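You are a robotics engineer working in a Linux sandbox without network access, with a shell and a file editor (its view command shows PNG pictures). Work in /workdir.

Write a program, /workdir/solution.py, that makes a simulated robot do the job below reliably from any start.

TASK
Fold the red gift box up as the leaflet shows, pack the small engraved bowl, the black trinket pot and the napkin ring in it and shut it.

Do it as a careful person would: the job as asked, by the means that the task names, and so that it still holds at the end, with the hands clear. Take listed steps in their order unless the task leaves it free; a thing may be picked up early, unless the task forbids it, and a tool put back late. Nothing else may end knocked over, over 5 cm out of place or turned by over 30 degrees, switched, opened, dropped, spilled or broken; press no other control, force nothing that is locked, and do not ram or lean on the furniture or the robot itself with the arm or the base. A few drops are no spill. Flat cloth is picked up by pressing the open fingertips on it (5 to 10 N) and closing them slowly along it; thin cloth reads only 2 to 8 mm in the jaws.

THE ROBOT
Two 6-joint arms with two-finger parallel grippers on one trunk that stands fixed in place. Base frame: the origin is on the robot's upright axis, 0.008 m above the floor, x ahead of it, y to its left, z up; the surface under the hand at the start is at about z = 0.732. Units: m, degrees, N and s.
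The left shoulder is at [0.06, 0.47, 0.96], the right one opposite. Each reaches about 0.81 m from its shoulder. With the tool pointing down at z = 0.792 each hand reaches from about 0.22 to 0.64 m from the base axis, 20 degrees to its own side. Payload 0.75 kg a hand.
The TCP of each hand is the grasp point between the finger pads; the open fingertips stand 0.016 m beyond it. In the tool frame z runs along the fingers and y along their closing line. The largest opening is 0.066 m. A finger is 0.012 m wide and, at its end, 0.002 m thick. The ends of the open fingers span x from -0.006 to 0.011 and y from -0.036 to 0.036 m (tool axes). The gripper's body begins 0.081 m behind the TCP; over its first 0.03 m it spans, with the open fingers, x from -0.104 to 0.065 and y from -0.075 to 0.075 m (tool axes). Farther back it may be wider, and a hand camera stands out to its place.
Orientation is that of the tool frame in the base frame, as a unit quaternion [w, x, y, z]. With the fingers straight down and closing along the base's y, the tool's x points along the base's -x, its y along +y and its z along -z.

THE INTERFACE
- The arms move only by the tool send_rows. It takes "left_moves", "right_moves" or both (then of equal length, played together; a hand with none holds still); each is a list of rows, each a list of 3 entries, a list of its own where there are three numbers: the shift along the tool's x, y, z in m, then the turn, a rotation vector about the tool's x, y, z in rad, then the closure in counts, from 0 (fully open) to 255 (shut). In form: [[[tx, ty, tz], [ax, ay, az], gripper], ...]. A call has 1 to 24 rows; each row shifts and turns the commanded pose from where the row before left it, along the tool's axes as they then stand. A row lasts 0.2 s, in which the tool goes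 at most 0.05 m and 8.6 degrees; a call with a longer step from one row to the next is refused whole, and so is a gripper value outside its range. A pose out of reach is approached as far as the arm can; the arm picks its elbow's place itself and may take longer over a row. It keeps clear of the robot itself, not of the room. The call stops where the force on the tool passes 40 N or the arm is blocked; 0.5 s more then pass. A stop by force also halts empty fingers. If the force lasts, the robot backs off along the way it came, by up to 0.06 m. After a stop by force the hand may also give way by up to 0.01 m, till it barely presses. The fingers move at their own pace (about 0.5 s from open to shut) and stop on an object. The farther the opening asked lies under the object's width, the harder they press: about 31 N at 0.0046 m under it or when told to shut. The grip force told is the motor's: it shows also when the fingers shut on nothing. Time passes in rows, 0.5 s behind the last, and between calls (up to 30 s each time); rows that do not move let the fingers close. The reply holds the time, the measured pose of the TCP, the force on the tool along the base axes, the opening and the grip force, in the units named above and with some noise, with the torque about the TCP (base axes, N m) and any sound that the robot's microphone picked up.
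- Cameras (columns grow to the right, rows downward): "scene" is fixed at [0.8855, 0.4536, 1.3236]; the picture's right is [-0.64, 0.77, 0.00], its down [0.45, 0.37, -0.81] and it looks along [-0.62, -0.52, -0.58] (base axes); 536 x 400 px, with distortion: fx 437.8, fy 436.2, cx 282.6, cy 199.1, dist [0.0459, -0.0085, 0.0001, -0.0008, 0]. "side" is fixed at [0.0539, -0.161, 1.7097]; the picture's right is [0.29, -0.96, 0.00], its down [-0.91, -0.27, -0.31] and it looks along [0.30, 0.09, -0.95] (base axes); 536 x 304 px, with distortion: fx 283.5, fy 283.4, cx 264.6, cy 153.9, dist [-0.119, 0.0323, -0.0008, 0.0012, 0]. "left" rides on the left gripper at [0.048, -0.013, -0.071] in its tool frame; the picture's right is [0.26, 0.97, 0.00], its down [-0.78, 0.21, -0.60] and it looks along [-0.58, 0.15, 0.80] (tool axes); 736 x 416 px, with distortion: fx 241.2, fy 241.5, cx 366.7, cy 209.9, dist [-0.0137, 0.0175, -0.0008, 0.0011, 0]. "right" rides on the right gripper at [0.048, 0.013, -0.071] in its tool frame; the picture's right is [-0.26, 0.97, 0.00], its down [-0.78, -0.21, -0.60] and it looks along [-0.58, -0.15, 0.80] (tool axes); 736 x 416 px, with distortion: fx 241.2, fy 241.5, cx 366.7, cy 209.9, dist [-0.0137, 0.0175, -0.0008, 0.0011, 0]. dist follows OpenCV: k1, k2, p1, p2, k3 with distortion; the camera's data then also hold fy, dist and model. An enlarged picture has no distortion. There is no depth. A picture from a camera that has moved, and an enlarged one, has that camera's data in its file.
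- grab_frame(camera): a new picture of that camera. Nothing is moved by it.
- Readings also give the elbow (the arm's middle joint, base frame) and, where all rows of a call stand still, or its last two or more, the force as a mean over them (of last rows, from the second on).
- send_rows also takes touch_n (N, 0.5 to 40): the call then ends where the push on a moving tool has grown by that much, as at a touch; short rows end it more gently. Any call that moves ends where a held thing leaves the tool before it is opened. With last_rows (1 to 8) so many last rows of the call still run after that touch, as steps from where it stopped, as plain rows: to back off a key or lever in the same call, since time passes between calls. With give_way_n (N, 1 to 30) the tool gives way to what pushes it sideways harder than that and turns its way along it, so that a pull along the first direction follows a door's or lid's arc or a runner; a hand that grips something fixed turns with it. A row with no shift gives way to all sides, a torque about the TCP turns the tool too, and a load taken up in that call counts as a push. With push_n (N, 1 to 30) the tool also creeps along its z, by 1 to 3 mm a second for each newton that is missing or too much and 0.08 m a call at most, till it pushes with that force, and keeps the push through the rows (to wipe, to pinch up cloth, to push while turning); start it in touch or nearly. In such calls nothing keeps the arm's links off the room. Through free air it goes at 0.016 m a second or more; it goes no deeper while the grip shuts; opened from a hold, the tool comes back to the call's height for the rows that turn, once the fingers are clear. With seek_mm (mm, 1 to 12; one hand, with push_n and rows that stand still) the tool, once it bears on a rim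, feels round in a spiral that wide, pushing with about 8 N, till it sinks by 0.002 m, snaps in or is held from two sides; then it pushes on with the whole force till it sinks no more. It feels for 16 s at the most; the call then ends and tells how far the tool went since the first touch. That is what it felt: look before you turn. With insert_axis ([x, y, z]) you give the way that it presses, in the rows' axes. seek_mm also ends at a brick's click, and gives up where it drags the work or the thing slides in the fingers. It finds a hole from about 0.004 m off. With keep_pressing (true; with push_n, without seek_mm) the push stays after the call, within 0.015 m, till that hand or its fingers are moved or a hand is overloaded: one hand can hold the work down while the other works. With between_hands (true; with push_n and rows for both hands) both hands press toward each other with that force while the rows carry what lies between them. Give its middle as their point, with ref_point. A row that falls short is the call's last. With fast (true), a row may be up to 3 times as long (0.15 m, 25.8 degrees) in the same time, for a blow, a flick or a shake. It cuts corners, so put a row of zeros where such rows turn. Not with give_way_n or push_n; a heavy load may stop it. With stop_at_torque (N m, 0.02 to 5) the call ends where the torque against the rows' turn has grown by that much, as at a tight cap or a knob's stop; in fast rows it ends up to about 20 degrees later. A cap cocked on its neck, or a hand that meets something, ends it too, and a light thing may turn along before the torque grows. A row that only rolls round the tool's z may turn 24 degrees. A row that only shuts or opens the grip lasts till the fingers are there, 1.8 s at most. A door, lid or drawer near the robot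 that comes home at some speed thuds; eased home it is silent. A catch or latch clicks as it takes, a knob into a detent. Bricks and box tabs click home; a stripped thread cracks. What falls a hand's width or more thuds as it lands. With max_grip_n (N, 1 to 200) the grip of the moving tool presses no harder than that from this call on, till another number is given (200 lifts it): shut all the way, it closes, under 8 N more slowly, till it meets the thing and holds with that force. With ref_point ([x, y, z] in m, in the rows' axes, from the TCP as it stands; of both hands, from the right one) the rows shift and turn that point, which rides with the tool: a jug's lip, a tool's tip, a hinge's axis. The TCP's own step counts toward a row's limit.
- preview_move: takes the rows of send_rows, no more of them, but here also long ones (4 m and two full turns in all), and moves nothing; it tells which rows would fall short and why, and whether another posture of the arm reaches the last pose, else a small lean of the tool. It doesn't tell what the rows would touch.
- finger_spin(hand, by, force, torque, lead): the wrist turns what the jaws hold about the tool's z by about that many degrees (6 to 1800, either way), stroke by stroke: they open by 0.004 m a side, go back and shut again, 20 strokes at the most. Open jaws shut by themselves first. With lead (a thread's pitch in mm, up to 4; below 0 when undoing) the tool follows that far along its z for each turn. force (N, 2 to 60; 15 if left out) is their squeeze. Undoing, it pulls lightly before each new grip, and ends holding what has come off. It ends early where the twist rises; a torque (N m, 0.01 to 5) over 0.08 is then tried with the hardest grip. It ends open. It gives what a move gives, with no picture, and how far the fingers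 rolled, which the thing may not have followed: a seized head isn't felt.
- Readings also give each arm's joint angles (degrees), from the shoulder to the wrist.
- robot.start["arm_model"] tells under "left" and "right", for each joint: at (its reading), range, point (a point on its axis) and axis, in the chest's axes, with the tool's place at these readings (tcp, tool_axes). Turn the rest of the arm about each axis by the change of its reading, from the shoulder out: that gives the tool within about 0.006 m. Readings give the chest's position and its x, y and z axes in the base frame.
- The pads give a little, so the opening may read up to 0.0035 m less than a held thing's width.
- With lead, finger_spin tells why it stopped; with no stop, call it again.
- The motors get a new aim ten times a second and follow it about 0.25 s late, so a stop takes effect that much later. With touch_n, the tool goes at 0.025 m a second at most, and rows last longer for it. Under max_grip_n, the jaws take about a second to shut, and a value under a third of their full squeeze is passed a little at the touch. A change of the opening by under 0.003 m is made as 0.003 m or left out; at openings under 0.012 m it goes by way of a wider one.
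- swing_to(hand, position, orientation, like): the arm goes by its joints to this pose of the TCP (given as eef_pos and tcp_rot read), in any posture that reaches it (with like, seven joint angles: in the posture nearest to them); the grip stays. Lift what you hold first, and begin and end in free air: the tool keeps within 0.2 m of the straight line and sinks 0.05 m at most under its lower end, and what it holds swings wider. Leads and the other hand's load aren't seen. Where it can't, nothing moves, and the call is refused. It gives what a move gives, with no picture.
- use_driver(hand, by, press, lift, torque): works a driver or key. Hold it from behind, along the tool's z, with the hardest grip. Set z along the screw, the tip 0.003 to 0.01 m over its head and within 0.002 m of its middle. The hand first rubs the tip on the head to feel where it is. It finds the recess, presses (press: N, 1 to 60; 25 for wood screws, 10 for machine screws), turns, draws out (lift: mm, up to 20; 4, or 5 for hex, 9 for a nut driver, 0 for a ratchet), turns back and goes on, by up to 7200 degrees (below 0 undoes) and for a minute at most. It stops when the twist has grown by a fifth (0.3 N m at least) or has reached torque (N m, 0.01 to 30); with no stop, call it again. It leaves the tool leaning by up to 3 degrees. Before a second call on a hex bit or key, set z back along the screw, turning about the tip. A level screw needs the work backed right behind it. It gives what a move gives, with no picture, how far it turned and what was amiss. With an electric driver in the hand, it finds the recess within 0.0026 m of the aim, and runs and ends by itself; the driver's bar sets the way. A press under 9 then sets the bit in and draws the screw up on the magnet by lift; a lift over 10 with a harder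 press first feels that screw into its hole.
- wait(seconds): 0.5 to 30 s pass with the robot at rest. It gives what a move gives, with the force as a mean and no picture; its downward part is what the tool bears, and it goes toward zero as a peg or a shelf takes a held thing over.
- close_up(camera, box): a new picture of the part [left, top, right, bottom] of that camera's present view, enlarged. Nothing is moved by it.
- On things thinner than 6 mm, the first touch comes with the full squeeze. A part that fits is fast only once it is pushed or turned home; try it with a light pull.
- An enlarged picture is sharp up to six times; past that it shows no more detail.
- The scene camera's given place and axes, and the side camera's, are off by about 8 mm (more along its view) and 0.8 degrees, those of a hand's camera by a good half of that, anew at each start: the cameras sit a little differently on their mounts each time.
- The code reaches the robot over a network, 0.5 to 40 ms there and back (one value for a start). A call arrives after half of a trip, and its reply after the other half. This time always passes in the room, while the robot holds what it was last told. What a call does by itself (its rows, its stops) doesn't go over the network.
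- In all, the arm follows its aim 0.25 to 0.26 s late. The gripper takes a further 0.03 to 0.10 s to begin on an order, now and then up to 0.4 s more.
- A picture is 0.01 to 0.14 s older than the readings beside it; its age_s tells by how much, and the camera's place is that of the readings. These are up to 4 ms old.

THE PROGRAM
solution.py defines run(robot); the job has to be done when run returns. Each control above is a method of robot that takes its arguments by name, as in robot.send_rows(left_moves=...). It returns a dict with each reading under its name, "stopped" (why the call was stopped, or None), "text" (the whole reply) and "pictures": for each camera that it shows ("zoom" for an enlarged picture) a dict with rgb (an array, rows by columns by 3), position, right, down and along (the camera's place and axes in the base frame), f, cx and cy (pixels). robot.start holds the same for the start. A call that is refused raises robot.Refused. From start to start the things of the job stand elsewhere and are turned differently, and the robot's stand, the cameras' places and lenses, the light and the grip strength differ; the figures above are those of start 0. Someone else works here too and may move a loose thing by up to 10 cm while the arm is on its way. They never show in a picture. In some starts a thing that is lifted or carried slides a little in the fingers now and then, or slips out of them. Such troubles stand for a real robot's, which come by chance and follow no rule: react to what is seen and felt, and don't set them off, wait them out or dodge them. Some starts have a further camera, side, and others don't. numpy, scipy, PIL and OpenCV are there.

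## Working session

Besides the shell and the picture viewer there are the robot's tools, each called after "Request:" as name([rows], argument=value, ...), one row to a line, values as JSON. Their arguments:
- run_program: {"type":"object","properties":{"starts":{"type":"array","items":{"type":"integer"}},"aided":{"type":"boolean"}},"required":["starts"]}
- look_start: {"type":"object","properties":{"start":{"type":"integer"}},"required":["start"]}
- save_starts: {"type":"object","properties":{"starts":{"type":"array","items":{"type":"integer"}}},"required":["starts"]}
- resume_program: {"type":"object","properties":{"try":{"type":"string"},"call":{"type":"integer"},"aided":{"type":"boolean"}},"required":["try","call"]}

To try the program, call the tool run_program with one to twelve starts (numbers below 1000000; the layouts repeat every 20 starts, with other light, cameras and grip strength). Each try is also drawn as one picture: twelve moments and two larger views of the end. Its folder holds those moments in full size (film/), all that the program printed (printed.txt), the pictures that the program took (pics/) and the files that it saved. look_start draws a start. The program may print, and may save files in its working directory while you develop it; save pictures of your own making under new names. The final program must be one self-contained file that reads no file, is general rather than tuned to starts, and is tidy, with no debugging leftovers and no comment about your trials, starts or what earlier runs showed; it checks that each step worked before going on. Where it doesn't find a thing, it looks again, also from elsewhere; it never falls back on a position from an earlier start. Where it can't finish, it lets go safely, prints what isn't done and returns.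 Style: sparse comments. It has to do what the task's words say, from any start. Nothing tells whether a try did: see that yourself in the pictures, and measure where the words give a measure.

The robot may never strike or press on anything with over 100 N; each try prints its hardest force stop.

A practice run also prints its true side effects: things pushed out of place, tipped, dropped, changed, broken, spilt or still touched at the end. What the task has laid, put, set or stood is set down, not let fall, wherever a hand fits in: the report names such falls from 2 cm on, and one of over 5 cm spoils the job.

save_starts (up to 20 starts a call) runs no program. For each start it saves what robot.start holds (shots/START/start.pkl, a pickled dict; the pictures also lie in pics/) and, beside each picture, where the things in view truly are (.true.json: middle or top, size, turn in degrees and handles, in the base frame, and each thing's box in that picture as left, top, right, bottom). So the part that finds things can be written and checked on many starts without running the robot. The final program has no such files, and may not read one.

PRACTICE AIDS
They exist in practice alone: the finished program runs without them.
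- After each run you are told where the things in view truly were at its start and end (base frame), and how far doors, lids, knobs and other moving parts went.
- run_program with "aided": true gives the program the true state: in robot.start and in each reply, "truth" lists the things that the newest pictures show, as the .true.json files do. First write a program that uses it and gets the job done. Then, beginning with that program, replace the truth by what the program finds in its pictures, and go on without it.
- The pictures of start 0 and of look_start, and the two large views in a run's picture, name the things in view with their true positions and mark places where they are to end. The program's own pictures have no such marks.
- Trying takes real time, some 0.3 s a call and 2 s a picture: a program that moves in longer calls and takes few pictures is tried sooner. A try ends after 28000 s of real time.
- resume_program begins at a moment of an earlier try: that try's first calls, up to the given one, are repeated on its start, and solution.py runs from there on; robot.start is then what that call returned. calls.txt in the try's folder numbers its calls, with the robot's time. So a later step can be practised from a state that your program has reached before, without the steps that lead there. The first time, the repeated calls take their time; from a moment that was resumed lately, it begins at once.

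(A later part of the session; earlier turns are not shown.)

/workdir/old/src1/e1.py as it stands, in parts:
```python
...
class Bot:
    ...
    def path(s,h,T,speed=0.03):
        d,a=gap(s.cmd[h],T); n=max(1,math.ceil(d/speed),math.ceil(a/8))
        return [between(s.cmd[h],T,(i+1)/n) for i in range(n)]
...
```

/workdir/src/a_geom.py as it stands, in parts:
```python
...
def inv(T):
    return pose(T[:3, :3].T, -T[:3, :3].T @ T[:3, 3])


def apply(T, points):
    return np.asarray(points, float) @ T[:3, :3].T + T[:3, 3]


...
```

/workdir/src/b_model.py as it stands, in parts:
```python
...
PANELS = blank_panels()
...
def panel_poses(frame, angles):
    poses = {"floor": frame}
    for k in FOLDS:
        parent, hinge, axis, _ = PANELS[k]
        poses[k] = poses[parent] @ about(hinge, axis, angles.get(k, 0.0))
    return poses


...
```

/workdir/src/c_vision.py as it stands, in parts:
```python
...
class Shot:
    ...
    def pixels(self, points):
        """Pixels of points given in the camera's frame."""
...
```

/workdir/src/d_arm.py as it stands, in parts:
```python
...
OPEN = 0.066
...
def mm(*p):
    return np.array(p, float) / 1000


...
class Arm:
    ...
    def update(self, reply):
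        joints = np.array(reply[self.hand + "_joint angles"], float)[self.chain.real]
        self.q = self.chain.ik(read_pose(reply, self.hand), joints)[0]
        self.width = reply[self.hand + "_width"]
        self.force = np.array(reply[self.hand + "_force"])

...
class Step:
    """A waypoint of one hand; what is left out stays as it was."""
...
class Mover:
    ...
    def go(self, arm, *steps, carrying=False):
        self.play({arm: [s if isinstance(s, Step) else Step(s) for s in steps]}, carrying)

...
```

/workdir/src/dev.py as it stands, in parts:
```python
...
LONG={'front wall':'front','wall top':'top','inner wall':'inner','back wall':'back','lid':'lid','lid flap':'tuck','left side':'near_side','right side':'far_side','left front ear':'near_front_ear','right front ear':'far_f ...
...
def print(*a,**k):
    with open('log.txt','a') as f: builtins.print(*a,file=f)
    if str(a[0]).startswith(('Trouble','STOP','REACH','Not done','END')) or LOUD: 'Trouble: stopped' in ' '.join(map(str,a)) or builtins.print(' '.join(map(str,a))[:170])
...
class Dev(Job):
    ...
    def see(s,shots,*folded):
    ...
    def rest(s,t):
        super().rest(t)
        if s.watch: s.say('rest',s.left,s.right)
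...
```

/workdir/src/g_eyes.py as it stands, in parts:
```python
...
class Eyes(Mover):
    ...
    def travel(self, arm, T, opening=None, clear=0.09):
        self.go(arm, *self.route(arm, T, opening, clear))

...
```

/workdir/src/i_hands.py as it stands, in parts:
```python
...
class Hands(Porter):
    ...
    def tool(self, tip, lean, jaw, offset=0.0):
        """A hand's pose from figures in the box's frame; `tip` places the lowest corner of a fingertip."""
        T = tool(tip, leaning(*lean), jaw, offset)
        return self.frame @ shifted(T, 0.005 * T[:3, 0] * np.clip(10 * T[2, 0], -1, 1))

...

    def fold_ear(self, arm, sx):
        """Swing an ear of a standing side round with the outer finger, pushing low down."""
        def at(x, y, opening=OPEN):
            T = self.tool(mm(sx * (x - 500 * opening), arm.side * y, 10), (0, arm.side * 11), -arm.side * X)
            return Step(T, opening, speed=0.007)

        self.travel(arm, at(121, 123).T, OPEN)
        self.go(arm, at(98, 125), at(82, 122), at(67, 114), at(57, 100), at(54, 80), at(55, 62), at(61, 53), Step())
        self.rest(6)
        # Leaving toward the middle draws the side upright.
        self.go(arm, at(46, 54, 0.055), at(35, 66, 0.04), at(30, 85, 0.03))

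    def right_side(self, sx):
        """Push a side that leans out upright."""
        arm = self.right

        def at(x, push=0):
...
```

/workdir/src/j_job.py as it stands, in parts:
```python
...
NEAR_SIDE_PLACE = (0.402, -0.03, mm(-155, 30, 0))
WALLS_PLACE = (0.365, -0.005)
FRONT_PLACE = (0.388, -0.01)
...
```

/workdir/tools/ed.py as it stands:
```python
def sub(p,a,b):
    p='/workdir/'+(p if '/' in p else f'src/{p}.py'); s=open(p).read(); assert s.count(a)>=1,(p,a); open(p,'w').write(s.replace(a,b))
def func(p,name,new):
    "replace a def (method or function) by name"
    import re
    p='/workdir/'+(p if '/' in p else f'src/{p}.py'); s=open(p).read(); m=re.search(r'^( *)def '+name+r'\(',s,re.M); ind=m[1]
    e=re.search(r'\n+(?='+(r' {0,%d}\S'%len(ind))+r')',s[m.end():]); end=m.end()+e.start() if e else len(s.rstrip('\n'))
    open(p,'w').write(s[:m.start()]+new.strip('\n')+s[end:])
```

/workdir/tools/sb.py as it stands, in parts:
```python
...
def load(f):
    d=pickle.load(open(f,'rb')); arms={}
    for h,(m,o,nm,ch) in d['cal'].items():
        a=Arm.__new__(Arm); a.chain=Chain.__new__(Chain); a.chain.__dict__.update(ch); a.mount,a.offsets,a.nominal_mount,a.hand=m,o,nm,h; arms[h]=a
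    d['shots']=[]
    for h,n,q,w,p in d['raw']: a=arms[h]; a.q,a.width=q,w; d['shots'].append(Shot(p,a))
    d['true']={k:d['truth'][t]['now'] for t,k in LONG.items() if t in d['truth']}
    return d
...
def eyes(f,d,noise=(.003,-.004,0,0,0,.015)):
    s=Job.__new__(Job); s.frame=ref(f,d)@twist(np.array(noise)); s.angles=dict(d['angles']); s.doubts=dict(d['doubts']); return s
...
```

```bash
cd /workdir; cut -c1-200 runs/103_start400/log.txt; echo; sed -n '1,/== 3/p' runs/103_start407/log.txt | cut -c1-200; grep -A3 -B6 'STOP 430' runs/103_start407/log.txt | cut -c1-200
```

```text
KEEP 00 0
== 0 finding the box
KEEP 01 28
== 1 making room
rims 7 0.85@308,-360r26 0.83@490,-266r19 0.62@320,-256r28 0.39@606,-34r31 0.30@454,40r20
rims 1 0.72@490,-269r18
rims 1 0.72@490,-269r19
rims 1 0.69@317,-258r26
rims 1 0.70@317,-258r26
rims 7 0.84@308,-362r27 0.82@492,-368r19 0.65@394,-390r27 0.40@608,-32r31 0.28@454,40r21
KEEP 02 78
== 2 laying the box straight
83 see 0.96 299,5,731y-30  | bowl=301,-364,745 box=295,2,733y-30 pot=389,-393,744 ring=484,-371,744
94 see 0.96 348,59,731y-4  | box=343,56,734y-4
KEEP 03 122
== 3 the far side
126 see 0.96 349,62,731y-3  | 
131 see 0.95 348,64,731y-3  | box=343,56,733y-4
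143 see 0.95 346,65,731y-2 fS17 | box=341,57,733y-3 fS=16
149 see 0.95 346,64,731y-2  | box=341,56,733y-3
156 see 0.96 346,63,731y-1 fS85 | box=341,56,733y-2 fBE=-9 fFE=-9 fS=85
KEEP 04 157
== 4 the near side
161 see 0.94 347,62,731y-1  | box=341,56,734y-2
169 see 0.69 404,-27,731y-0  | box=398,-35,734y-1
174 see 0.94 404,-26,731y-0  | box=398,-35,733y-1
189 see 0.95 402,-28,731y-0 nS18 | box=396,-37,733y-1 nS=20
195 see 0.95 402,-29,731y-0  | box=395,-37,733y-1
202 see 0.95 402,-30,731y-1 nS87 nFE-11 | box=395,-38,733y-2 nBE=-15 nFE=-15 nS=87
KEEP 05 203
== 5 the back ears
207 see 0.75 402,-30,731y-1 nFE-11 | box=395,-38,734y-2
215 see 0.94 368,-8,731y0  | box=361,-14,734y-1
219 see 0.94 368,-6,731y0 nBE-20 fBE-11 | box=361,-14,733y-1
229 see 0.76 368,-7,731y0 nS85 fS84 nBE87 fBE88 | fBE=87 fS=78 nBE=86 nS=80
KEEP 06 230
== 6 the front ears
234 see 0.89 368,-9,731y0 fS84 | box=361,-14,734y-1
238 see 0.82 369,-9,731y-0 fS84 nFE-18 fFE-20 | box=361,-14,733y-1
STOP 243 fold_ears>fold_ear>travel row 13 (right hand):  56 N
Trouble: stopped in row 13 (right hand): the force on the tool passed its limit at 56 N (the readings are from after the stop); the commanded pose is now the measured one
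253 see 0.87 367,-8,731y0 fS83 fFE-20 | box=361,-14,734y-1 fFE=89 fS=72 nS=73
257 see 0.87 369,-8,731y-0 fS83 nFE-15 fFE89 | box=361,-13,733y-1
263 see 0.85 367,-9,731y-1 fS82 nFE-19 fFE89 | box=359,-13,733y-2 nFE=-11 nS=70
268 see 0.90 364,-7,731y-1 fS81 nFE-18 | box=357,-12,734y-2
272 see 0.86 366,-7,731y-1 fS81 nFE-11 fFE89 | box=357,-12,733y-2
278 see 0.86 364,-7,731y-2 fS81 nFE-19 fFE89 | box=356,-12,733y-2 nS=68
283 see 0.89 362,-6,731y-1 fS79 nFE-18 | box=355,-11,734y-2
287 see 0.92 364,-6,731y-2 nFE-11 fFE89 | box=355,-11,733y-2
293 see 0.93 363,-7,731y-2 nFE-19 fFE89 | box=354,-11,733y-3
298 see 0.92 361,-6,731y-2 nFE-18 | box=354,-11,734y-3
302 see 0.94 362,-6,731y-2 nFE-18 fFE89 | box=354,-11,733y-3
308 see 0.93 361,-7,731y-3 nFE-19 fFE89 | box=353,-11,733y-4 nFE=-10
313 see 0.90 359,-5,731y-3 nFE-18 | box=352,-10,734y-4 nFE=-11
317 see 0.93 360,-6,731y-3 nFE-11 fFE89 | box=352,-10,733y-4
323 see 0.93 359,-6,731y-4 nFE-19 fFE89 | box=351,-10,733y-4 nFE=-10 nS=67
Not done 6 the front ears
END 

KEEP 00 0
== 0 finding the box
KEEP 01 28
== 1 making room
rims 7 0.86@380,-136r29 0.76@610,-96r22 0.66@470,-154r24 0.32@534,16r26 0.31@304,10r25
rims 1 0.67@471,-155r23
rims 1 0.68@470,-155r23
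STOP 50 clear_table>put row 1 (right hand): the held thing left the tool
Trouble: stopped in row 1 (right hand): the held thing left the tool; the commanded pose is now the measured one
rims 7 0.86@380,-138r29 0.77@610,-96r22 0.71@476,-158r24 0.33@536,12r22 0.31@306,10r26
rims 1 0.67@478,-160r23
rims 1 0.68@477,-160r23
STOP 77 clear_table>put row 7 (right hand): the held thing left the tool
Trouble: stopped in row 7 (right hand): the held thing left the tool; the commanded pose is now the measured one
rims 7 0.86@380,-138r29 0.79@494,-306r22 0.77@610,-96r23 0.31@536,12r22 0.29@306,10r26
rims 1 0.71@494,-307r22
rims 1 0.72@493,-308r22
rims 1 0.75@379,-135r29
rims 1 0.61@377,-135r29
rims 1 0.72@607,-95r23
rims 1 0.57@607,-98r24
rims 7 0.84@348,-372r29 0.81@440,-372r22 0.78@554,-366r22 0.33@536,12r22 0.30@306,10r26
KEEP 02 143
== 2 laying the box straight
148 see 0.95 429,134,750y0  | bowl=346,-374,761 box=428,134,751y0 pot=438,-372,761t180 ring=552,-364,761
158 see 0.96 360,70,750y1  | box=358,69,751y1
168 see 0.97 346,60,750y0  | box=344,59,751y1
KEEP 03 196
== 3 the far side
STOP 408 fold_front>roll_front row 1 (right hand): the held thing left the tool
412 rolled r[20,-76,20] e[0,2,4] F[1,-1,-14][0,2,6] w29 | F=89 I=54 T=98 box=382,-9,751y1 fFE=90 fS=90 nFE=90 nS=90
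415 rocked r[22,-81,25] e[0,0,2] F[0,-1,1][3,6,-10] w8 | B=1 F=90 I=111 T=69 box=384,-7,753y2t1 fS=88 nS=88
SOUND heard: click, click
425 rest l[-74,-75,56] e[-1,4,-1] F[0,-1,-22][3,-9,25] w0 r[23,-79,33] e[0,2,10] F[1,0,-3][3,6,-5] w9 | B=2 I=90 T=90 box=391,-4,761y0t6 fS=89 nS=89
429 rest l[-74,-73,56] e[-2,5,-1] F[1,-2,-26][4,-8,29] w0 r[22,-78,33] e[0,3,10] F[1,-1,1][-2,1,-6] w9 | I=88 T=93 box=390,-4,761y0t6 fS=90 nS=90
STOP 430 fold_front>seat_tabs>seat_tabs>grip row 1 (left hand):  40 N
440 see 0.72 388,2,750y-1 F91 T91 I98 nFE84 | B=0 I=86 box=384,-1,751y-1 nW=1
KEEP 08 440
== 8 squaring the back ears
```

```bash
cd /workdir; cat > /tmp/t.py <<'E'
import sys; sys.path.insert(0,'/workdir/tools'); sys.argv=['x']
from sb import *
for run in sorted(glob.glob('runs/10[123]*')+glob.glob('runs/098*')):
  o=[]
  for k in('05','06','07','08'):
    f=glob.glob(run+f'/{k}_*.pkl')
    if not f: continue
    d=pickle.load(open(f[0],'rb')); t={LONG[n]:v['now'] for n,v in d['truth'].items() if n in LONG}; a=d['angles']
    if k<'08': o.append(' '.join(f"{t[n]:.0f}/{a[n]:.0f}" for n in('near_side','far_side')+(('near_front_ear','far_front_ear') if k=='06' else())))
  print(run[14:],' | '.join(o))
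E
python3 /tmp/t.py; sed -n '/^def track/,/^def search_wall/p' src/e_track.py
```

```text
201 86/86 86/86 | 79/86 77/86 -13/-13 -12/-13 | 79/79 79/84
203 86/85 86/86 | 79/84 80/85 -11/-12 -11/-11 | 80/80 79/80
205 86/85 85/85 | 79/84 79/84 -11/-12 -10/-10 | 79/79 78/83
214 85/84 88/87 | 79/83 81/86 -11/-10 -17/-17 | 80/80 79/81
216 86/85 85/85 | 79/84 78/85 -11/-11 -10/-9 | 81/80 79/80
219 86/86 86/85 | 80/79 79/86 -12/-11 -11/-10 | 82/82 77/79
215 86/86 85/85 | 81/80 78/84 -13/-12 -10/-10 | 81/81 78/80
217 
218 
308 87/85 86/85 | 80/85 79/85 -14/-13 -12/-12 | 84/83 75/86
310 86/86 87/87 | 78/85 81/85 -13/-12 -13/-14 | 77/85 83/86
311 86/85 86/85 | 79/85 77/84 -13/-12 -11/-11 | 83/82 74/84
200 86/86 85/85 | 80/79 77/84 -13/-12 -9/-9 | 82/82 76/78
207 86/86 85/85 | 82/81 76/85 -13/-13 -9/-9 | 82/81 76/78
217 86/86 86/86 | 78/85 80/86 -13/-12 -12/-13 | 82/82 78/80
218 87/86 86/86 | 81/80 78/85 -15/-14 -11/-11 | 81/80 79/83
400 87/87 85/85 | 80/85 78/84 -15/-13 -9/-8
402 86/87 85/85 | 80/85 78/86 -13/-12 -11/-10 | 83/82 79/81
404 86/86 85/85 | 78/85 79/86 -12/-12 -11/-10 | 81/81 75/84
406 86/86 85/85 | 80/85 75/84 -13/-11 -10/-9 | 82/82 76/79
407 86/86 85/86 | 81/80 78/85 -12/-12 -10/-10 | 81/81 76/79
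409 86/86 85/85 | 80/85 78/85 -13/-11 -10/-10 | 81/81 77/83
412 86/85 86/86 | 79/84 80/85 -11/-11 -13/-13 | 81/81 76/83
413 87/86 86/86 | 80/85 75/86 -14/-14 -12/-12 | 83/82 74/81
def track(shots, frame, angles, doubts, reaches, chosen=True):
    """Fit the box's place and, within their `doubts`, its folds; also gives the share of its edges that were found."""
    spread = np.array([0.02, 0.02, 1e-5, 1e-5, 1e-5, 0.1] + [doubts.get(k, 0.01) for k in FOLDS])
    x = np.zeros(len(spread))

    def state():
        return frame @ twist(x[:6]), {k: angles[k] + change for k, change in zip(FOLDS, x[6:])}

    for reach in reaches:
        matches = [find_edges(shot, panel_poses(*state()), reach, chosen) for shot in shots]
        for _ in range(3):
            poses = panel_poses(*state())
            hinges = np.array([apply(poses[k], PANELS[k][1]) for k in FOLDS])
            axes = np.array([poses[k][:3, :3] @ PANELS[k][2] for k in FOLDS])
            H, b = np.diag(1 / spread ** 2), x / spread ** 2
            for shot, match in zip(shots, matches):
                if len(match[0]) >= 10:
                    r, P, g = edge_residuals(shot, shot.camera, poses, match)
                    J = np.c_[by_motion(P, g, poses["floor"]), by_turns(P, g, hinges, axes) * ANCESTRY[EDGE_OWNER[match[0]]]]
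                    H, b = add_shot(H, b, J, -by_motion(P, g, shot.camera), r, 5e-4)
            x -= np.linalg.solve(H, b)
    return *state(), sum(len(match[0]) for match in matches) / (10 + sum(match[3] for match in matches))


def search_flap(shots, frame, angles, name):
    """The fold, to some degrees, with which most of a flap's edges are found."""
    states = [{**angles, name: angle} for angle in range(-20 if "ear" in name else 0, 126, 4)]

    def score(state):
        matches = [find_edges(shot, panel_poses(frame, state), 3, riding_on([name])) for shot in shots]
        return sum(len(match[0]) - 0.5 * match[3] for match in matches)

    return states[np.argmax(np.convolve(np.pad(list(map(score, states)), 1, "edge"), [1, 2, 1], "valid"))]


def search_wall(shots, frame, angles, name):
```

```bash
cd /workdir; cat > /tmp/t.py <<'E'
import sys; sys.path.insert(0,'/workdir/tools'); sys.argv=['x']
from sb import *
for run in sorted(glob.glob('runs/10[23]*')):
  o=[]
  for f in sorted(glob.glob(run+'/see*.pkl')):
    d=pickle.load(open(f,'rb'))
    if not any('ear' in k for k in d['folded']): continue
    d=load(f)
    if max(abs(d['angles'][k]-d['true'][k]) for k in d['folded'])>30 and '400' not in run: continue
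    s=eyes(f,d)
    s.see(d['shots'],'far_side','near_side',*d['folded'])
    o.append(','.join(f"{s.angles[k]-d['true'][k]:.0f}" for k in('far_side','near_side')+d['folded']))
  print(run[14:],' | '.join(o))
E
python3 /tmp/t.py
```

```text
200 0,-3,-3 | 0,-0,-0 | 1,-1,-1,-8 | 2,-103,-0,20 | -0,-1,1,1 | -0,-1,1,1 | -89,-110,-3 | -89,-110,-1
207 -0,-1,-1 | 0,-1,-1 | 1,-1,-1,-7 | 2,-0,1,-6 | 14,-0,1,2 | -2,-0,2,2 | -90,-110,-2 | -90,-110,-1
217 -0,-0,-0 | -0,-1,-1 | 0,-1,-2,-7 | 1,-94,-0,20 | -1,-1,2,2 | -0,-1,2,2 | -90,-110,-4 | -90,-110,-1
218 0,-0,-0 | -0,-1,-1 | -0,-1,1,-5 | 1,-104,1,23 | -1,-1,1,2 | -1,-1,1,2 | -90,-110,-3 | -90,-110,-1
400 0,-2,-2 | 0,-0,-0 | 1,-1,-2,-5 | 1,-97,1,1 | 3,-97,0,25 | 4,-82,0,24 | 4,-75,0,16 | 4,-76,0,21 | 3,-70,-0,22 | 3,-71,0,18 | 3,-70,0,21 | 3,-71,0,18 | 3,-69,0,21 | 3,-71,-0,18 | 3,-67,0,19
402 -0,-5,-5 | 0,-0,-0 | 1,-1,-5,-7 | 1,-0,1,-0 | 0,-1,1,1 | 0,-1,1,1 | -90,-110,-5 | -90,-110,-1
404 -0,-3,-3 | -0,-0,-0 | 1,-1,-1,-6 | 2,-96,1,20 | -0,-1,1,1 | -1,0,0,0 | -90,-110,-6 | -90,-110,-1
406 -0,-1,-1 | -0,-1,-1 | 0,-1,-1,-7 | 3,-98,1,21 | -1,-1,0,1 | -0,-1,1,1 | -90,-110,-3 | -90,-110,-1
407 0,-2,-2 | 0,-1,-1 | 1,-1,-1,-8 | 2,-103,0,19 | 0,-1,2,2 | -0,-1,2,1 | -90,-110,-7 | -90,-110,-1
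409 -0,-3,-3 | -0,0,0 | 0,-1,-2,-6 | 2,-103,-0,20 | -1,-1,1,1 | 1,-1,1,1 | -90,-110,-4 | -90,-110,-0
412 -0,0,0 | -1,-1,-1 | -0,-1,-1,-3 | 1,-98,0,18 | -1,-1,0,0 | -1,-1,0,1 | -90,-110,-5 | -90,-110,-1
413 1,-2,-2 | 0,-1,-1 | 1,-1,-6,-2 | 1,-99,1,21 | 9,-0,1,2 | -0,-1,1,2 | -90,-110,-4 | -90,-110,-0
```

```bash
cd /workdir; cat > /tmp/t.py <<'E'
import sys; sys.path.insert(0,'/workdir/tools'); sys.argv=['x']
from sb import *
for run in sorted(glob.glob('runs/103*')):
  o=[]
  for f in sorted(glob.glob(run+'/see*.pkl')):
    d=pickle.load(open(f,'rb'))
    if not any(k.endswith('_ear') for k in d['folded']) or d['angles']['front']>80: continue
    d=load(f)
    s=eyes(f,d)
    if d['true']['far_back_ear']>50: s.angles.update(far_side=79,near_side=79)
    s.see(d['shots'],*d['folded'])
    o.append(','.join(f"{s.angles[k]-d['true'][k]:.0f}" for k in('far_side','near_side')+d['folded']))
  print(run[14:],' | '.join(o))
E
python3 /tmp/t.py; python3 - <<'E'
import pickle,cv2
d=pickle.load(open('/workdir/runs/103_start400/see257.pkl','rb')); cv2.imwrite('/tmp/a.png',d['raw'][0][4]['rgb'][...,::-1])
E
```

```text
400 1,-1,-2,-5 | 1,-1,1,1 | 3,-0,5,-3 | 4,6,0,-4 | 4,9,-0,-8 | 4,9,-0,-1 | 3,12,-0,44 | 4,11,-0,-8 | 3,12,0,43 | 3,11,-0,-9 | 4,12,-0,-8 | 4,11,-0,-4 | 4,12,-0,-9
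402 1,-1,-1,-7 | 1,-1,1,1 | 1,-0,1,-0 | 2,-1,-0,0
404 0,-0,-1,-6 | -0,0,0,0 | 2,0,1,-4 | 3,-0,-0,-0
406 -0,-1,-1,-7 | 1,-2,1,1 | 3,-0,-0,-0 | 3,-0,-0,0
407 1,-0,-1,-7 | 1,-1,1,1 | 2,0,1,-4 | 2,-0,-0,-0
409 -0,-0,-1,-6 | 1,-1,0,1 | 1,1,0,-6 | 1,1,-0,0
412 -0,-1,-1,-3 | -0,-1,1,1 | 1,-0,0,-7 | 1,-0,-0,0
413 1,-1,-2,-2 | 2,-1,1,1 | 1,-0,0,-3 | 2,-0,-0,0
```

View /tmp/a.png

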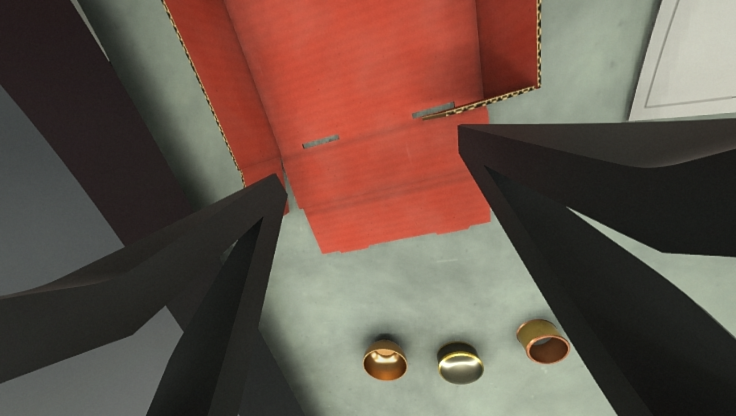

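```bash
cd /workdir; PYTHONPATH=tools python3 - <<'E'
from ed import *
func('i_hands','fold_ear','''    def fold_ear(self, arm, sx):
        """Swing an ear of a standing side round with the outer finger, pushing low down."""
        side = "far_side" if sx > 0 else "near_side"

        def at(x, y, opening=OPEN):
            T = self.tool(mm(sx * (x - 500 * opening), arm.side * y, 10), (0, arm.side * 11), -arm.side * X)
            return Step(T, opening, speed=0.007)

        self.travel(arm, at(np.interp(self.angles[side], [75, 90], [135, 120]), 123).T, OPEN)
        self.go(arm, at(98, 125), at(82, 122), at(67, 114), at(57, 100), at(54, 80), at(55, 62), at(61, 53), Step())
        self.rest(6)
        # Leaving toward the middle draws the side most of the way upright again.
        self.go(arm, at(46, 54, 0.055), at(35, 66, 0.04), at(30, 85, 0.03))
        if self.angles["front"] < 80:
            self.angles[side] = min(self.angles[side], 78.0)
''')
sub('j_job','WALLS_PLACE = (0.365, -0.005)','WALLS_PLACE = (0.373, -0.005)')
sub('e_track','-20 if "ear" in name else 0','-20 if name.endswith("_ear") else 0')
E
./b '[18,0]' | grep -v 'fing=.$' | grep -v 'hands=2[2-5]$' | grep 'ears\|rows'; cat log.txt | grep -i 'trouble\|not done'; rm -f log.txt; grep -c . runs/103*/log.txt; grep -n 'Trouble\|REACH' runs/10[23]*/log.txt | cut -c1-150; sed -n '/== 3/,$p' runs/103_start402/log.txt | cut -c1-150
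```

```text
18 the front ears view  : lbody=13
18 the front ears hold  : lbody=13
18 the front ears fold_ears  : lbody=13
18 rows 4822
0 the front ears view  : lbody=13
0 the front ears hold  : lbody=13
0 the front ears fold_ear travel : lbody=13 lfing=2 rcplate=31
0 the front ears fold_ears  : lbody=13
0 rows 4744
runs/103_start400/log.txt:58
runs/103_start402/log.txt:137
runs/103_start404/log.txt:123
runs/103_start406/log.txt:125
runs/103_start407/log.txt:132
runs/103_start409/log.txt:118
runs/103_start412/log.txt:123
runs/103_start413/log.txt:118
runs/103_start400/log.txt:41:Trouble: stopped in row 13 (right hand): the force on the tool passed its limit at 56 N (the readings are from after the 
runs/103_start407/log.txt:9:Trouble: stopped in row 1 (right hand): the held thing left the tool; the commanded pose is now the measured one
runs/103_start407/log.txt:14:Trouble: stopped in row 7 (right hand): the held thing left the tool; the commanded pose is now the measured one
== 3 the far side
136 see 0.88 346,55,732y6  | 
141 see 0.95 344,57,732y6  | 
153 see 0.94 342,57,732y8 fS9 | box=338,53,733y8 fS=11
159 see 0.95 342,57,732y8  | box=338,52,733y8
166 see 0.94 341,56,732y8 fS85 | box=336,51,733y9 fBE=-11 fFE=-11 fS=86
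KEEP 04 167
== 4 the near side
171 see 0.94 343,54,732y8  | 
179 see 0.86 408,-30,732y1  | box=402,-31,733y2
187 see 0.88 408,-31,732y1  | box=402,-32,733y2
195 see 0.87 403,-30,732y2  | box=397,-32,733y2
200 see 0.94 401,-27,732y2  | 
215 see 0.93 399,-29,732y2 nS14 | box=395,-33,733y2 nS=18
221 see 0.94 398,-30,732y2  | box=394,-35,733y2
228 see 0.94 398,-32,732y1 nS87 | box=394,-36,733y2 fS=85 nBE=-13 nFE=-13 nS=86
KEEP 05 229
== 5 the back ears
233 see 0.88 398,-35,732y1  | box=392,-37,733y2
241 see 0.90 363,-4,732y-0  | box=357,-6,733y0 nS=87
245 see 0.93 363,-2,732y-0 nBE-20 fBE-12 | nS=86
255 see 0.79 363,-2,732y-0 nS85 fS86 nBE87 fBE86 | fBE=86 fS=78 nBE=86 nS=80
KEEP 06 256
== 6 the front ears
260 see 0.85 363,-4,732y-0 fS85 | 
264 see 0.82 364,-4,732y-1 fS85 nFE-13 fFE44 | 
274 see 0.95 365,-4,732y-1 nFE87 fFE89 | fFE=89 fS=79 nFE=87 nS=83
KEEP 07 275
== 7 the front wall
279 see 0.96 363,-4,732y-1 F-1 T1 I4 | box=356,-6,733y0
283 see 0.90 362,-3,732y-0  | 
291 see 0.90 385,-9,732y-0 I4 | box=379,-11,733y0 nS=87
297 see 0.88 388,-10,732y-1 F-2 T1 I9 | 
high 304 fold_front>raise_front>lift_flap left 2,13,30
313 see 0.86 391,-7,732y1 F1 T1 I11 | I=12 T=-1 box=381,-9,733y1
322 see 0.84 392,-7,732y1 F35 T7 I15 | F=37 I=20 T=1 box=382,-9,733y2
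335 see 0.93 390,-7,732y1 F17 T58 I16 | F=18 I=15 T=59 box=383,-9,733y2
348 see 0.87 392,-6,732y1 F18 T58 I17 | box=383,-8,733y2 fS=86
STOP 361 fold_front>roll_front row 2 (right hand): the held thing left the tool
364 rolled r[19,-76,23] e[-1,2,7] F[1,-1,-7][-4,-4,6] w30 | F=88 I=49 T=97 fFE=90 fS=90 nFE=90 nS=90
367 rest l[-8,56,3] e[-2,3,-1] F[-1,1,-11][0,2,16] w0 r[22,-78,30] e[2,1,8] F[0,1,-5][7,5,-4] w17 | B=2 F=89 I=70 T=92 box=384,-7,736y3t2
372 rocked r[23,-81,29] e[0,0,3] F[0,-1,1][6,8,-10] w8 | F=90 I=111 T=69 box=385,-6,736y3t2 fS=88 nS=88
SOUND heard: click, click
382 rest l[-75,-76,57] e[-2,3,0] F[1,-2,-30][4,-14,28] w0 r[23,-79,37] e[0,2,10] F[1,0,-3][2,4,-8] w9 | I=90 T=91 box=392,-3,744y0t6 fS=89 nS=89
386 rest l[-75,-75,57] e[-3,4,0] F[0,-2,-33][3,-10,30] w0 r[23,-78,37] e[-1,3,10] F[1,0,-3][-1,3,-7] w9 | I=88 T=92 box=392,-2,744y0t7 fS=90 nS=90
397 see 0.60 392,6,732y-1 F81 T89 I89 nS85 nFE82 | B=0 I=86 T=93 box=386,3,733y0 nW=1
KEEP 08 397
== 8 squaring the back ears
401 see 0.83 392,7,732y-1  | 
409 see 0.85 366,-4,732y-0  | box=360,-7,733y0
413 see 0.94 365,-4,732y-0 nBE87 fBE87 | B=-1 box=360,-7,734y0
415 see 0.94 365,-4,732y-0 nBE87 fBE86 | 
KEEP 09 416
== 9 the far lid wing
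420 see 0.82 365,-4,732y-0  | B=0 box=360,-8,733y0
428 see 0.86 358,-87,732y1  | box=352,-90,733y1
433 see 0.88 355,-87,732y0  | box=352,-91,733y1
444 see 0.92 358,-86,732y2 fW1 | box=354,-90,733y3 fW=12
450 see 0.90 357,-88,732y2 fW2 | box=354,-92,733y3
459 see 0.90 357,-89,732y2 fW1 | fW=24
465 see 0.90 354,-91,732y2 fW2 | box=353,-95,733y3
473 see 0.91 355,-91,732y2 fW6 | fBE=85 fW=26
479 see 0.90 354,-93,732y2 fW7 | box=352,-97,733y3
487 see 0.92 355,-94,732y2 fW4 | fW=27
492 see 0.83 357,-97,732y3 fW4 | box=351,-100,733y3
500 see 0.83 357,-89,732y0 fW4 | box=351,-92,733y0
505 see 0.91 353,-89,732y-0 fW4 | box=351,-93,733y0
513 see 0.92 354,-89,732y-0 fW1 | 
519 see 0.91 352,-91,732y-0 fW2 | box=350,-95,733y1
527 see 0.87 353,-92,732y-0 fW0 | 
533 see 0.91 352,-92,732y-0 fW1 | box=350,-96,733y1
541 see 0.92 353,-92,732y-0 fW7 | fW=28
547 see 0.91 352,-95,732y-0 fW8 | box=350,-98,733y1
554 see 0.86 354,-95,732y0 fW95 | box=350,-99,733y1 fW=93 nBE=85
KEEP 10 555
== 10 the near lid wing
559 see 0.83 356,-96,732y0  | 
567 see 0.86 396,-99,732y-0  | box=390,-102,733y0
572 see 0.92 392,-100,732y-1  | box=389,-104,733y0
high 575 fold_flap>lift_flap right 19,15,23
586 see 0.91 392,-102,732y-0 nW13 | box=388,-106,733y0 nW=18
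592 see 0.89 390,-104,732y-0 nW14 | box=387,-107,733y0
599 see 0.84 390,-106,732y-1 nW96 | box=385,-109,733y0 nW=96
KEEP 11 600
== 11 the lid flap
604 see 0.86 390,-108,732y-0  | box=384,-111,733y0
609 see 0.91 387,-107,732y-1  | 
624 see 0.88 386,-108,732y-1 K-4 | K=17 box=383,-112,733y0
630 see 0.90 386,-109,732y-1  | box=382,-113,733y0
638 see 0.90 386,-109,732y-1 K79 | K=77
KEEP 12 639
== 12 the back wall
643 see 0.85 387,-112,732y-0  | box=381,-115,733y0
651 see 0.94 388,-114,732y-0  | 
high 660 raise_back>crease_back>grip right -1,-2,33
high 661 raise_back>crease_back right 0,-3,33
667 see 0.94 389,-114,732y-1 B17 L0 | B=19 L=-1 fBE=86 nBE=86 nW=95
683 see 0.91 388,-114,732y-1 B39 L2 | B=41 L=0
KEEP 13 686
== 13 packing
690 see 0.90 387,-115,732y-1 B39 L2 | B=40
rims 2
rims 7 0.82@544,-374r20 0.80@332,-370r28 0.69@426,-372r28 0.31@486,-48r20 0.27@320,-34r33
rims 1 0.75@333,-372r27
rims 1 0.60@331,-369r27
721 see 0.88 387,-115,732y-1 B39 L2 | bowl=381,-142,747
rims 2 0.83@386,-141r26 0.21@333,-159r32
rims 1 0.71@426,-372r27
rims 1 0.72@425,-372r26
737 see 0.89 387,-115,732y-1 B39 L2 | pot=334,-86,747
rims 2 0.83@386,-141r26 0.74@342,-87r27 0.23@330,-139r28 0.20@443,-164r33
rims 1 0.72@542,-374r20
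rims 1 0.73@541,-374r20
754 see 0.89 387,-115,732y-1 B39 L2 | ring=431,-86,747
rims 2 0.83@386,-141r26 0.75@438,-85r23 0.73@342,-87r27 0.24@330,-139r28 0.23@445,-139r30
KEEP 14 754
== 14 shutting the lid
761 see 0.90 388,-115,732y-1 B38 L2 | 
784 see 0.93 388,-115,732y-1 B87 L94 K78 nBE84 fBE84 | B=88 K=85 L=94 bowl=380,-141,747 fBE=90 nBE=90 pot=333,-86,747 ring=431,-85,747
END B=88 F=90 K=85 L=94 T=93
```

```bash
cd /workdir; sed -n '1,/^def track/p' src/e_track.py; cat > tools/ov.py <<'E'
"overlay: ov.py RUN/seeNNN ... draws the model at true angles"
import sys; sys.path.insert(0,'/workdir/tools'); A=sys.argv[1:]; sys.argv=['x']
from sb import *
ims=[]
for a in A:
    f=glob.glob(f'/workdir/runs/{a}.pkl')[0]; d=load(f); s=eyes(f,d)
    s.see(d['shots'],*d['folded'])
    for sh in d['shots']:
        im=cv2.resize(d['raw'][d['shots'].index(sh)][4]['rgb'][...,::-1].copy(),None,fx=1.5,fy=1.5)
        for ang,col in((s.angles,(0,255,255)),({**s.angles,**d['true']},(0,255,0))):
            for k,T in panel_poses(s.frame,ang).items():
                if k in d['folded'] or col[2]==0:
                    P=apply(inv(sh.camera)@T,np.c_[PANELS[k][3],np.zeros(len(PANELS[k][3]))])
                    for p in sh.pixels(P): cv2.circle(im,tuple(int(v) for v in p*1.5),2,col,-1)
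        ims.append(im)
cv2.imwrite('/tmp/a.png',np.vstack(ims))
E
ls runs/103_start402/see4[3-6]* runs/103_start402/see62*; python3 tools/ov.py 103_start402/see459 103_start402/see624
```

```text
from d_arm import *  # BUILD-DROP


ANCESTRY = np.zeros((len(NAMES), len(FOLDS)))
for _i, _k in enumerate(NAMES):
    while _k != "floor":
        ANCESTRY[_i, FOLDS.index(_k)] = 1
        _k = PANELS[_k][0]


def riding_on(folds):
    """Which edge samples move with any of these folds."""
    return ANCESTRY[:, [FOLDS.index(k) for k in folds]].any(1)[EDGE_OWNER]


def first_hit(poses, origin, points):
    """For the ray to each point, where it first meets the card (1 at the point itself, inf if nowhere)."""
    nearest = np.full(len(points), np.inf)
    for k, T in poses.items():
        o, d = apply(inv(T), origin), (points - origin) @ T[:3, :3]
        s = (math.copysign(CARD / 2, o[2]) - o[2]) / (d[:, 2] + 1e-12)
        flat = o[:2] + s[:, None] * d[:, :2]
        hit = (s > 0) & inside(PANELS[k][3], flat)
        if k == "floor":
            hit &= ~(inside(SLOTS[0], flat) | inside(SLOTS[1], flat))
        nearest[hit] = np.minimum(nearest[hit], s[hit])
    return nearest


def red_borders(shot, poses, reach, chosen):
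    """The edge samples that should show as borders of red, with their pixels and the way out of the red."""
    cam = shot.camera
    eye, to_cam = cam[:3, 3], inv(cam)
    P = carried(poses)
    index = np.flatnonzero(chosen & (sample(shot.hidden, shot.pixels(apply(to_cam, P))[None])[0] < 0.5))
    P, owners, local = P[index], EDGE_OWNER[index], EDGE_POINT[index]
    px, depth = shot.pixels(apply(to_cam, P)), apply(to_cam, P)[:, 2]
    out = carried(poses, owners, local + EDGE_NORMAL[index]) - P
    face = carried(poses, owners, local + np.sign(local * Z)) - P
    along, ray = np.cross(face, out), (eye - P) / np.linalg.norm(eye - P, axis=1)[:, None]
    rim = EDGE_CUT[index] & (CARD * (ray * out).sum(1) * shot.f[0] / depth > 1.5)
    away = np.cross(along, ray)
    away *= (np.sign((away * np.where(rim[:, None], -face, out)).sum(1)) * depth / shot.f[0]
             / (np.linalg.norm(away, axis=1) + 1e-9))[:, None]
    beyond = max(2.0, 0.5 * reach) + rim[:, None] * CARD * shot.f[0] / depth[:, None]
    on, within, without = first_hit(poses, eye, np.vstack([P, P - 2 * away, P + beyond * away])).reshape(3, -1)
    ok = (rim | ((ray * face).sum(1) > 0.1)) & (on > 1 - 0.003 / depth) & np.isfinite(within)
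    ok &= np.isinf(without) | rim & (reach <= 6)
    n = (shot.pixels(apply(to_cam, P + 1e-4 * along)) - px)[:, ::-1] * [1, -1]
    n *= (np.sign(((shot.pixels(apply(to_cam, P + away)) - px) * n).sum(1)) / np.linalg.norm(n, axis=1))[:, None]
    return index[ok], px[ok], n[ok]


def find_edges(shot, poses, reach, chosen=True):
    """Match them with borders in the picture up to `reach` pixels off: samples, pixels, normals, number sought."""
    index, px, n = red_borders(shot, poses, reach, chosen)
    if len(index) == 0:
        return index, px, n, 0
    s = np.arange(-reach - 1, reach + 1.01, 0.5)
    line = px[:, None] + n[:, None] * s[None, :, None]
    profile = sample(shot.redness, line)
    drop = profile[:, :-4] - profile[:, 4:]
    drop[sample(shot.hidden, line)[:, 2:-2] > 0.1] = 0
    best = np.argmax(drop * (1 - 0.3 * (s[2:-2] / reach) ** 2), 1)
    i, k = np.arange(len(best)), np.clip(best, 1, drop.shape[1] - 2)
    a, b, c = drop[i, k - 1], drop[i, k], drop[i, k + 1]
    found = (b > 10) & (k == best) & (np.minimum(a, c) > 0)
    shift = s[2:-2][k] + 0.5 * np.clip(0.5 * (a - c) / (a - 2 * b + c - 1e-6), -1, 1)
    return index[found], (px + n * shift[:, None])[found], n[found], len(index)


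def edge_residuals(shot, cam, poses, match):
    """Pixel distances of the matches, their points, and the gradient with respect to each point."""
    index, target, n, _ = match
    P, to_cam = carried(poses)[index], inv(cam)
    r, *moved = (((shot.pixels(apply(to_cam, P + 1e-5 * d)) - target) * n).sum(1) for d in (0, X, Y, Z))
    return r, P, (np.array(moved) - r).T / 1e-5


def by_motion(P, g, T):
    """Change of the residuals as their points move by a twist in the frame T."""
    return np.c_[g @ T[:3, :3], np.cross(P - T[:3, 3], g) @ T[:3, :3]]


def by_turns(P, g, points, axes):
    return np.einsum("nji,ni->nj", np.cross(axes[None], P[:, None] - points[None]), g) * math.pi / 180


def robust(r, floor=0.5):
    scale = max(floor, 1.5 * np.median(np.abs(r)))
    return 1 / (scale * (1 + (r / (1.5 * scale)) ** 2)) ** 2


def add_shot(H, b, J, own, r, slack):
    """Add one picture to the normal equations; its camera, with Jacobian `own`, may be off by about `slack`."""
    w = robust(r)[:, None] / 3
    link = J.T @ (own * w) @ np.linalg.inv(own.T @ (own * w) + np.diag([1, 1, 1, 0.1, 0.1, 0.1]) / slack ** 2)
    weighted = (J.T - link @ own.T) * w.T
    return H + weighted @ J, b + weighted @ r


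def fit_fingers(shots):
    """The camera's place on the hand, from the outline of the open fingers: a twist and its information matrix."""
    shot, arm = shots[0], shots[0].arm
    image = np.mean([shot.rgb[..., 0] for shot in shots], 0)
    lines = [((7.5, 1.85, 16), (0.2, 0.445, -1), (1, 0.5, 0.4), 3, 30), ((7.5, 0, 16), (-1, 0, 0), (0, -1, 1), 2, 8),
             ((-2.5, 0, 16), (-0.34, 0.1, -1), (-1, -1, 0.2), 3, 30)]
    rows = np.array([[(np.array(p) + t * np.array(d)) / 1000 + arm.width / 2 * Y, d, out]
                     for p, d, out, a, b in lines for t in np.linspace(a, b, 10)])
    P, along, out = np.moveaxis(np.vstack([rows, rows * [1, -1, 1]]), 1, 0)
    x, prior = np.zeros(6), np.eye(6) / 0.005 ** 2
    for reach in (35, 25, 15, 8, 4, 3):
        cam = arm.nominal_mount @ twist(x)
        px, ahead, beside, *moved = (shot.pixels(apply(inv(cam), P + 1e-5 * d)) for d in (0, along, out, X, Y, Z))
        n = (ahead - px)[:, ::-1] * [1, -1]
        n *= (np.sign(((beside - px) * n).sum(1)) / np.linalg.norm(n, axis=1))[:, None]
        s = np.arange(-reach - 1, reach + 1.01, 0.25)
        profile = sample(image, px[:, None] + n[:, None] * s[None, :, None])
        rise = profile[:, 8:] - profile[:, :-8]
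        best = (rise / (profile[:, :-8] + 20) if reach > 6 else rise).argmax(1)
        ok = rise[np.arange(len(best)), best] > 12
        r = -s[4:-4][best][ok]
        J = -by_motion(P, np.array([((m - px) * n).sum(1) for m in moved]).T / 1e-5, cam)[ok]
        step = np.zeros(6)
        for _ in range(8):
            w = robust(r + J @ step, 0.3)
            H = J.T @ (J * w[:, None]) + prior
            step = -np.linalg.solve(H, J.T @ (w * r) + prior @ x)
        x += step
    return x, np.linalg.inv(np.linalg.inv(H) * 4 + np.diag([2e-4] * 3 + [5e-4] * 3) ** 2)


def calibrate(shots, frame, reaches=(40, 30, 20, 12, 8, 5, 3, 3, 2)):
    """Fit the flat blank's place, the joints' offsets and the cameras' mounts to all the shots at once."""
    arms = list(dict.fromkeys(shot.arm for shot in shots))
    spread = np.array([0.05, 0.05, 0.03, 1e-4, 1e-4, 0.3] + ([0.02] * 6 + [0.8, 0.6, 0.7, 2.5, 2.2, 2.5]) * len(arms))
    mounts = [inv(arm.nominal_mount) @ arm.mount for arm in arms]
    x = np.hstack([np.zeros(6)] + [np.r_[T[:3, 3], rotvec(T[:3, :3]), arm.offsets] for arm, T in zip(arms, mounts)])
    first = {arm: 6 + 12 * i for i, arm in enumerate(arms)}
    poses = panel_poses(frame, {})
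    for reach in reaches:
        matches = [find_edges(shot, poses, reach) for shot in shots]
        for _ in range(3):
            H, b, errors = np.diag(1 / spread ** 2), x / spread ** 2, []
            for arm, i in first.items():
                mount, sure = arm.seen_mount
                H[i:i + 6, i:i + 6] += sure
                b[i:i + 6] += sure @ (x[i:i + 6] - mount)
            for shot, match in zip(shots, matches):
                if len(match[0]) < 20:
                    errors.append(np.inf)
                    continue
                T, points, axes = shot.arm.chain.links(shot.q + shot.arm.offsets)
                cam = T @ shot.arm.mount
                r, P, g = edge_residuals(shot, cam, poses, match)
                i, J = first[shot.arm], np.zeros((len(r), len(x)))
                J[:, :6] = by_motion(P, g, poses["floor"])
                J[:, i:i + 6] = own = -by_motion(P, g, cam)
                J[:, i + 6:i + 12] = -by_turns(P, g, points, axes)
                H, b = add_shot(H, b, J, own, r, 3e-4)
                errors.append(np.median(np.abs(r)))
            x -= np.linalg.solve(H, b)
            poses = panel_poses(frame @ twist(x[:6]), {})
            for arm, i in first.items():
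                arm.mount, arm.offsets = arm.nominal_mount @ twist(x[i:i + 6]), x[i + 6:i + 12].copy()
    return poses["floor"], np.array(errors)


def track(shots, frame, angles, doubts, reaches, chosen=True):
runs/103_start402/see433.pkl
runs/103_start402/see444.pkl
runs/103_start402/see450.pkl
runs/103_start402/see459.pkl
runs/103_start402/see465.pkl
runs/103_start402/see624.pkl
```

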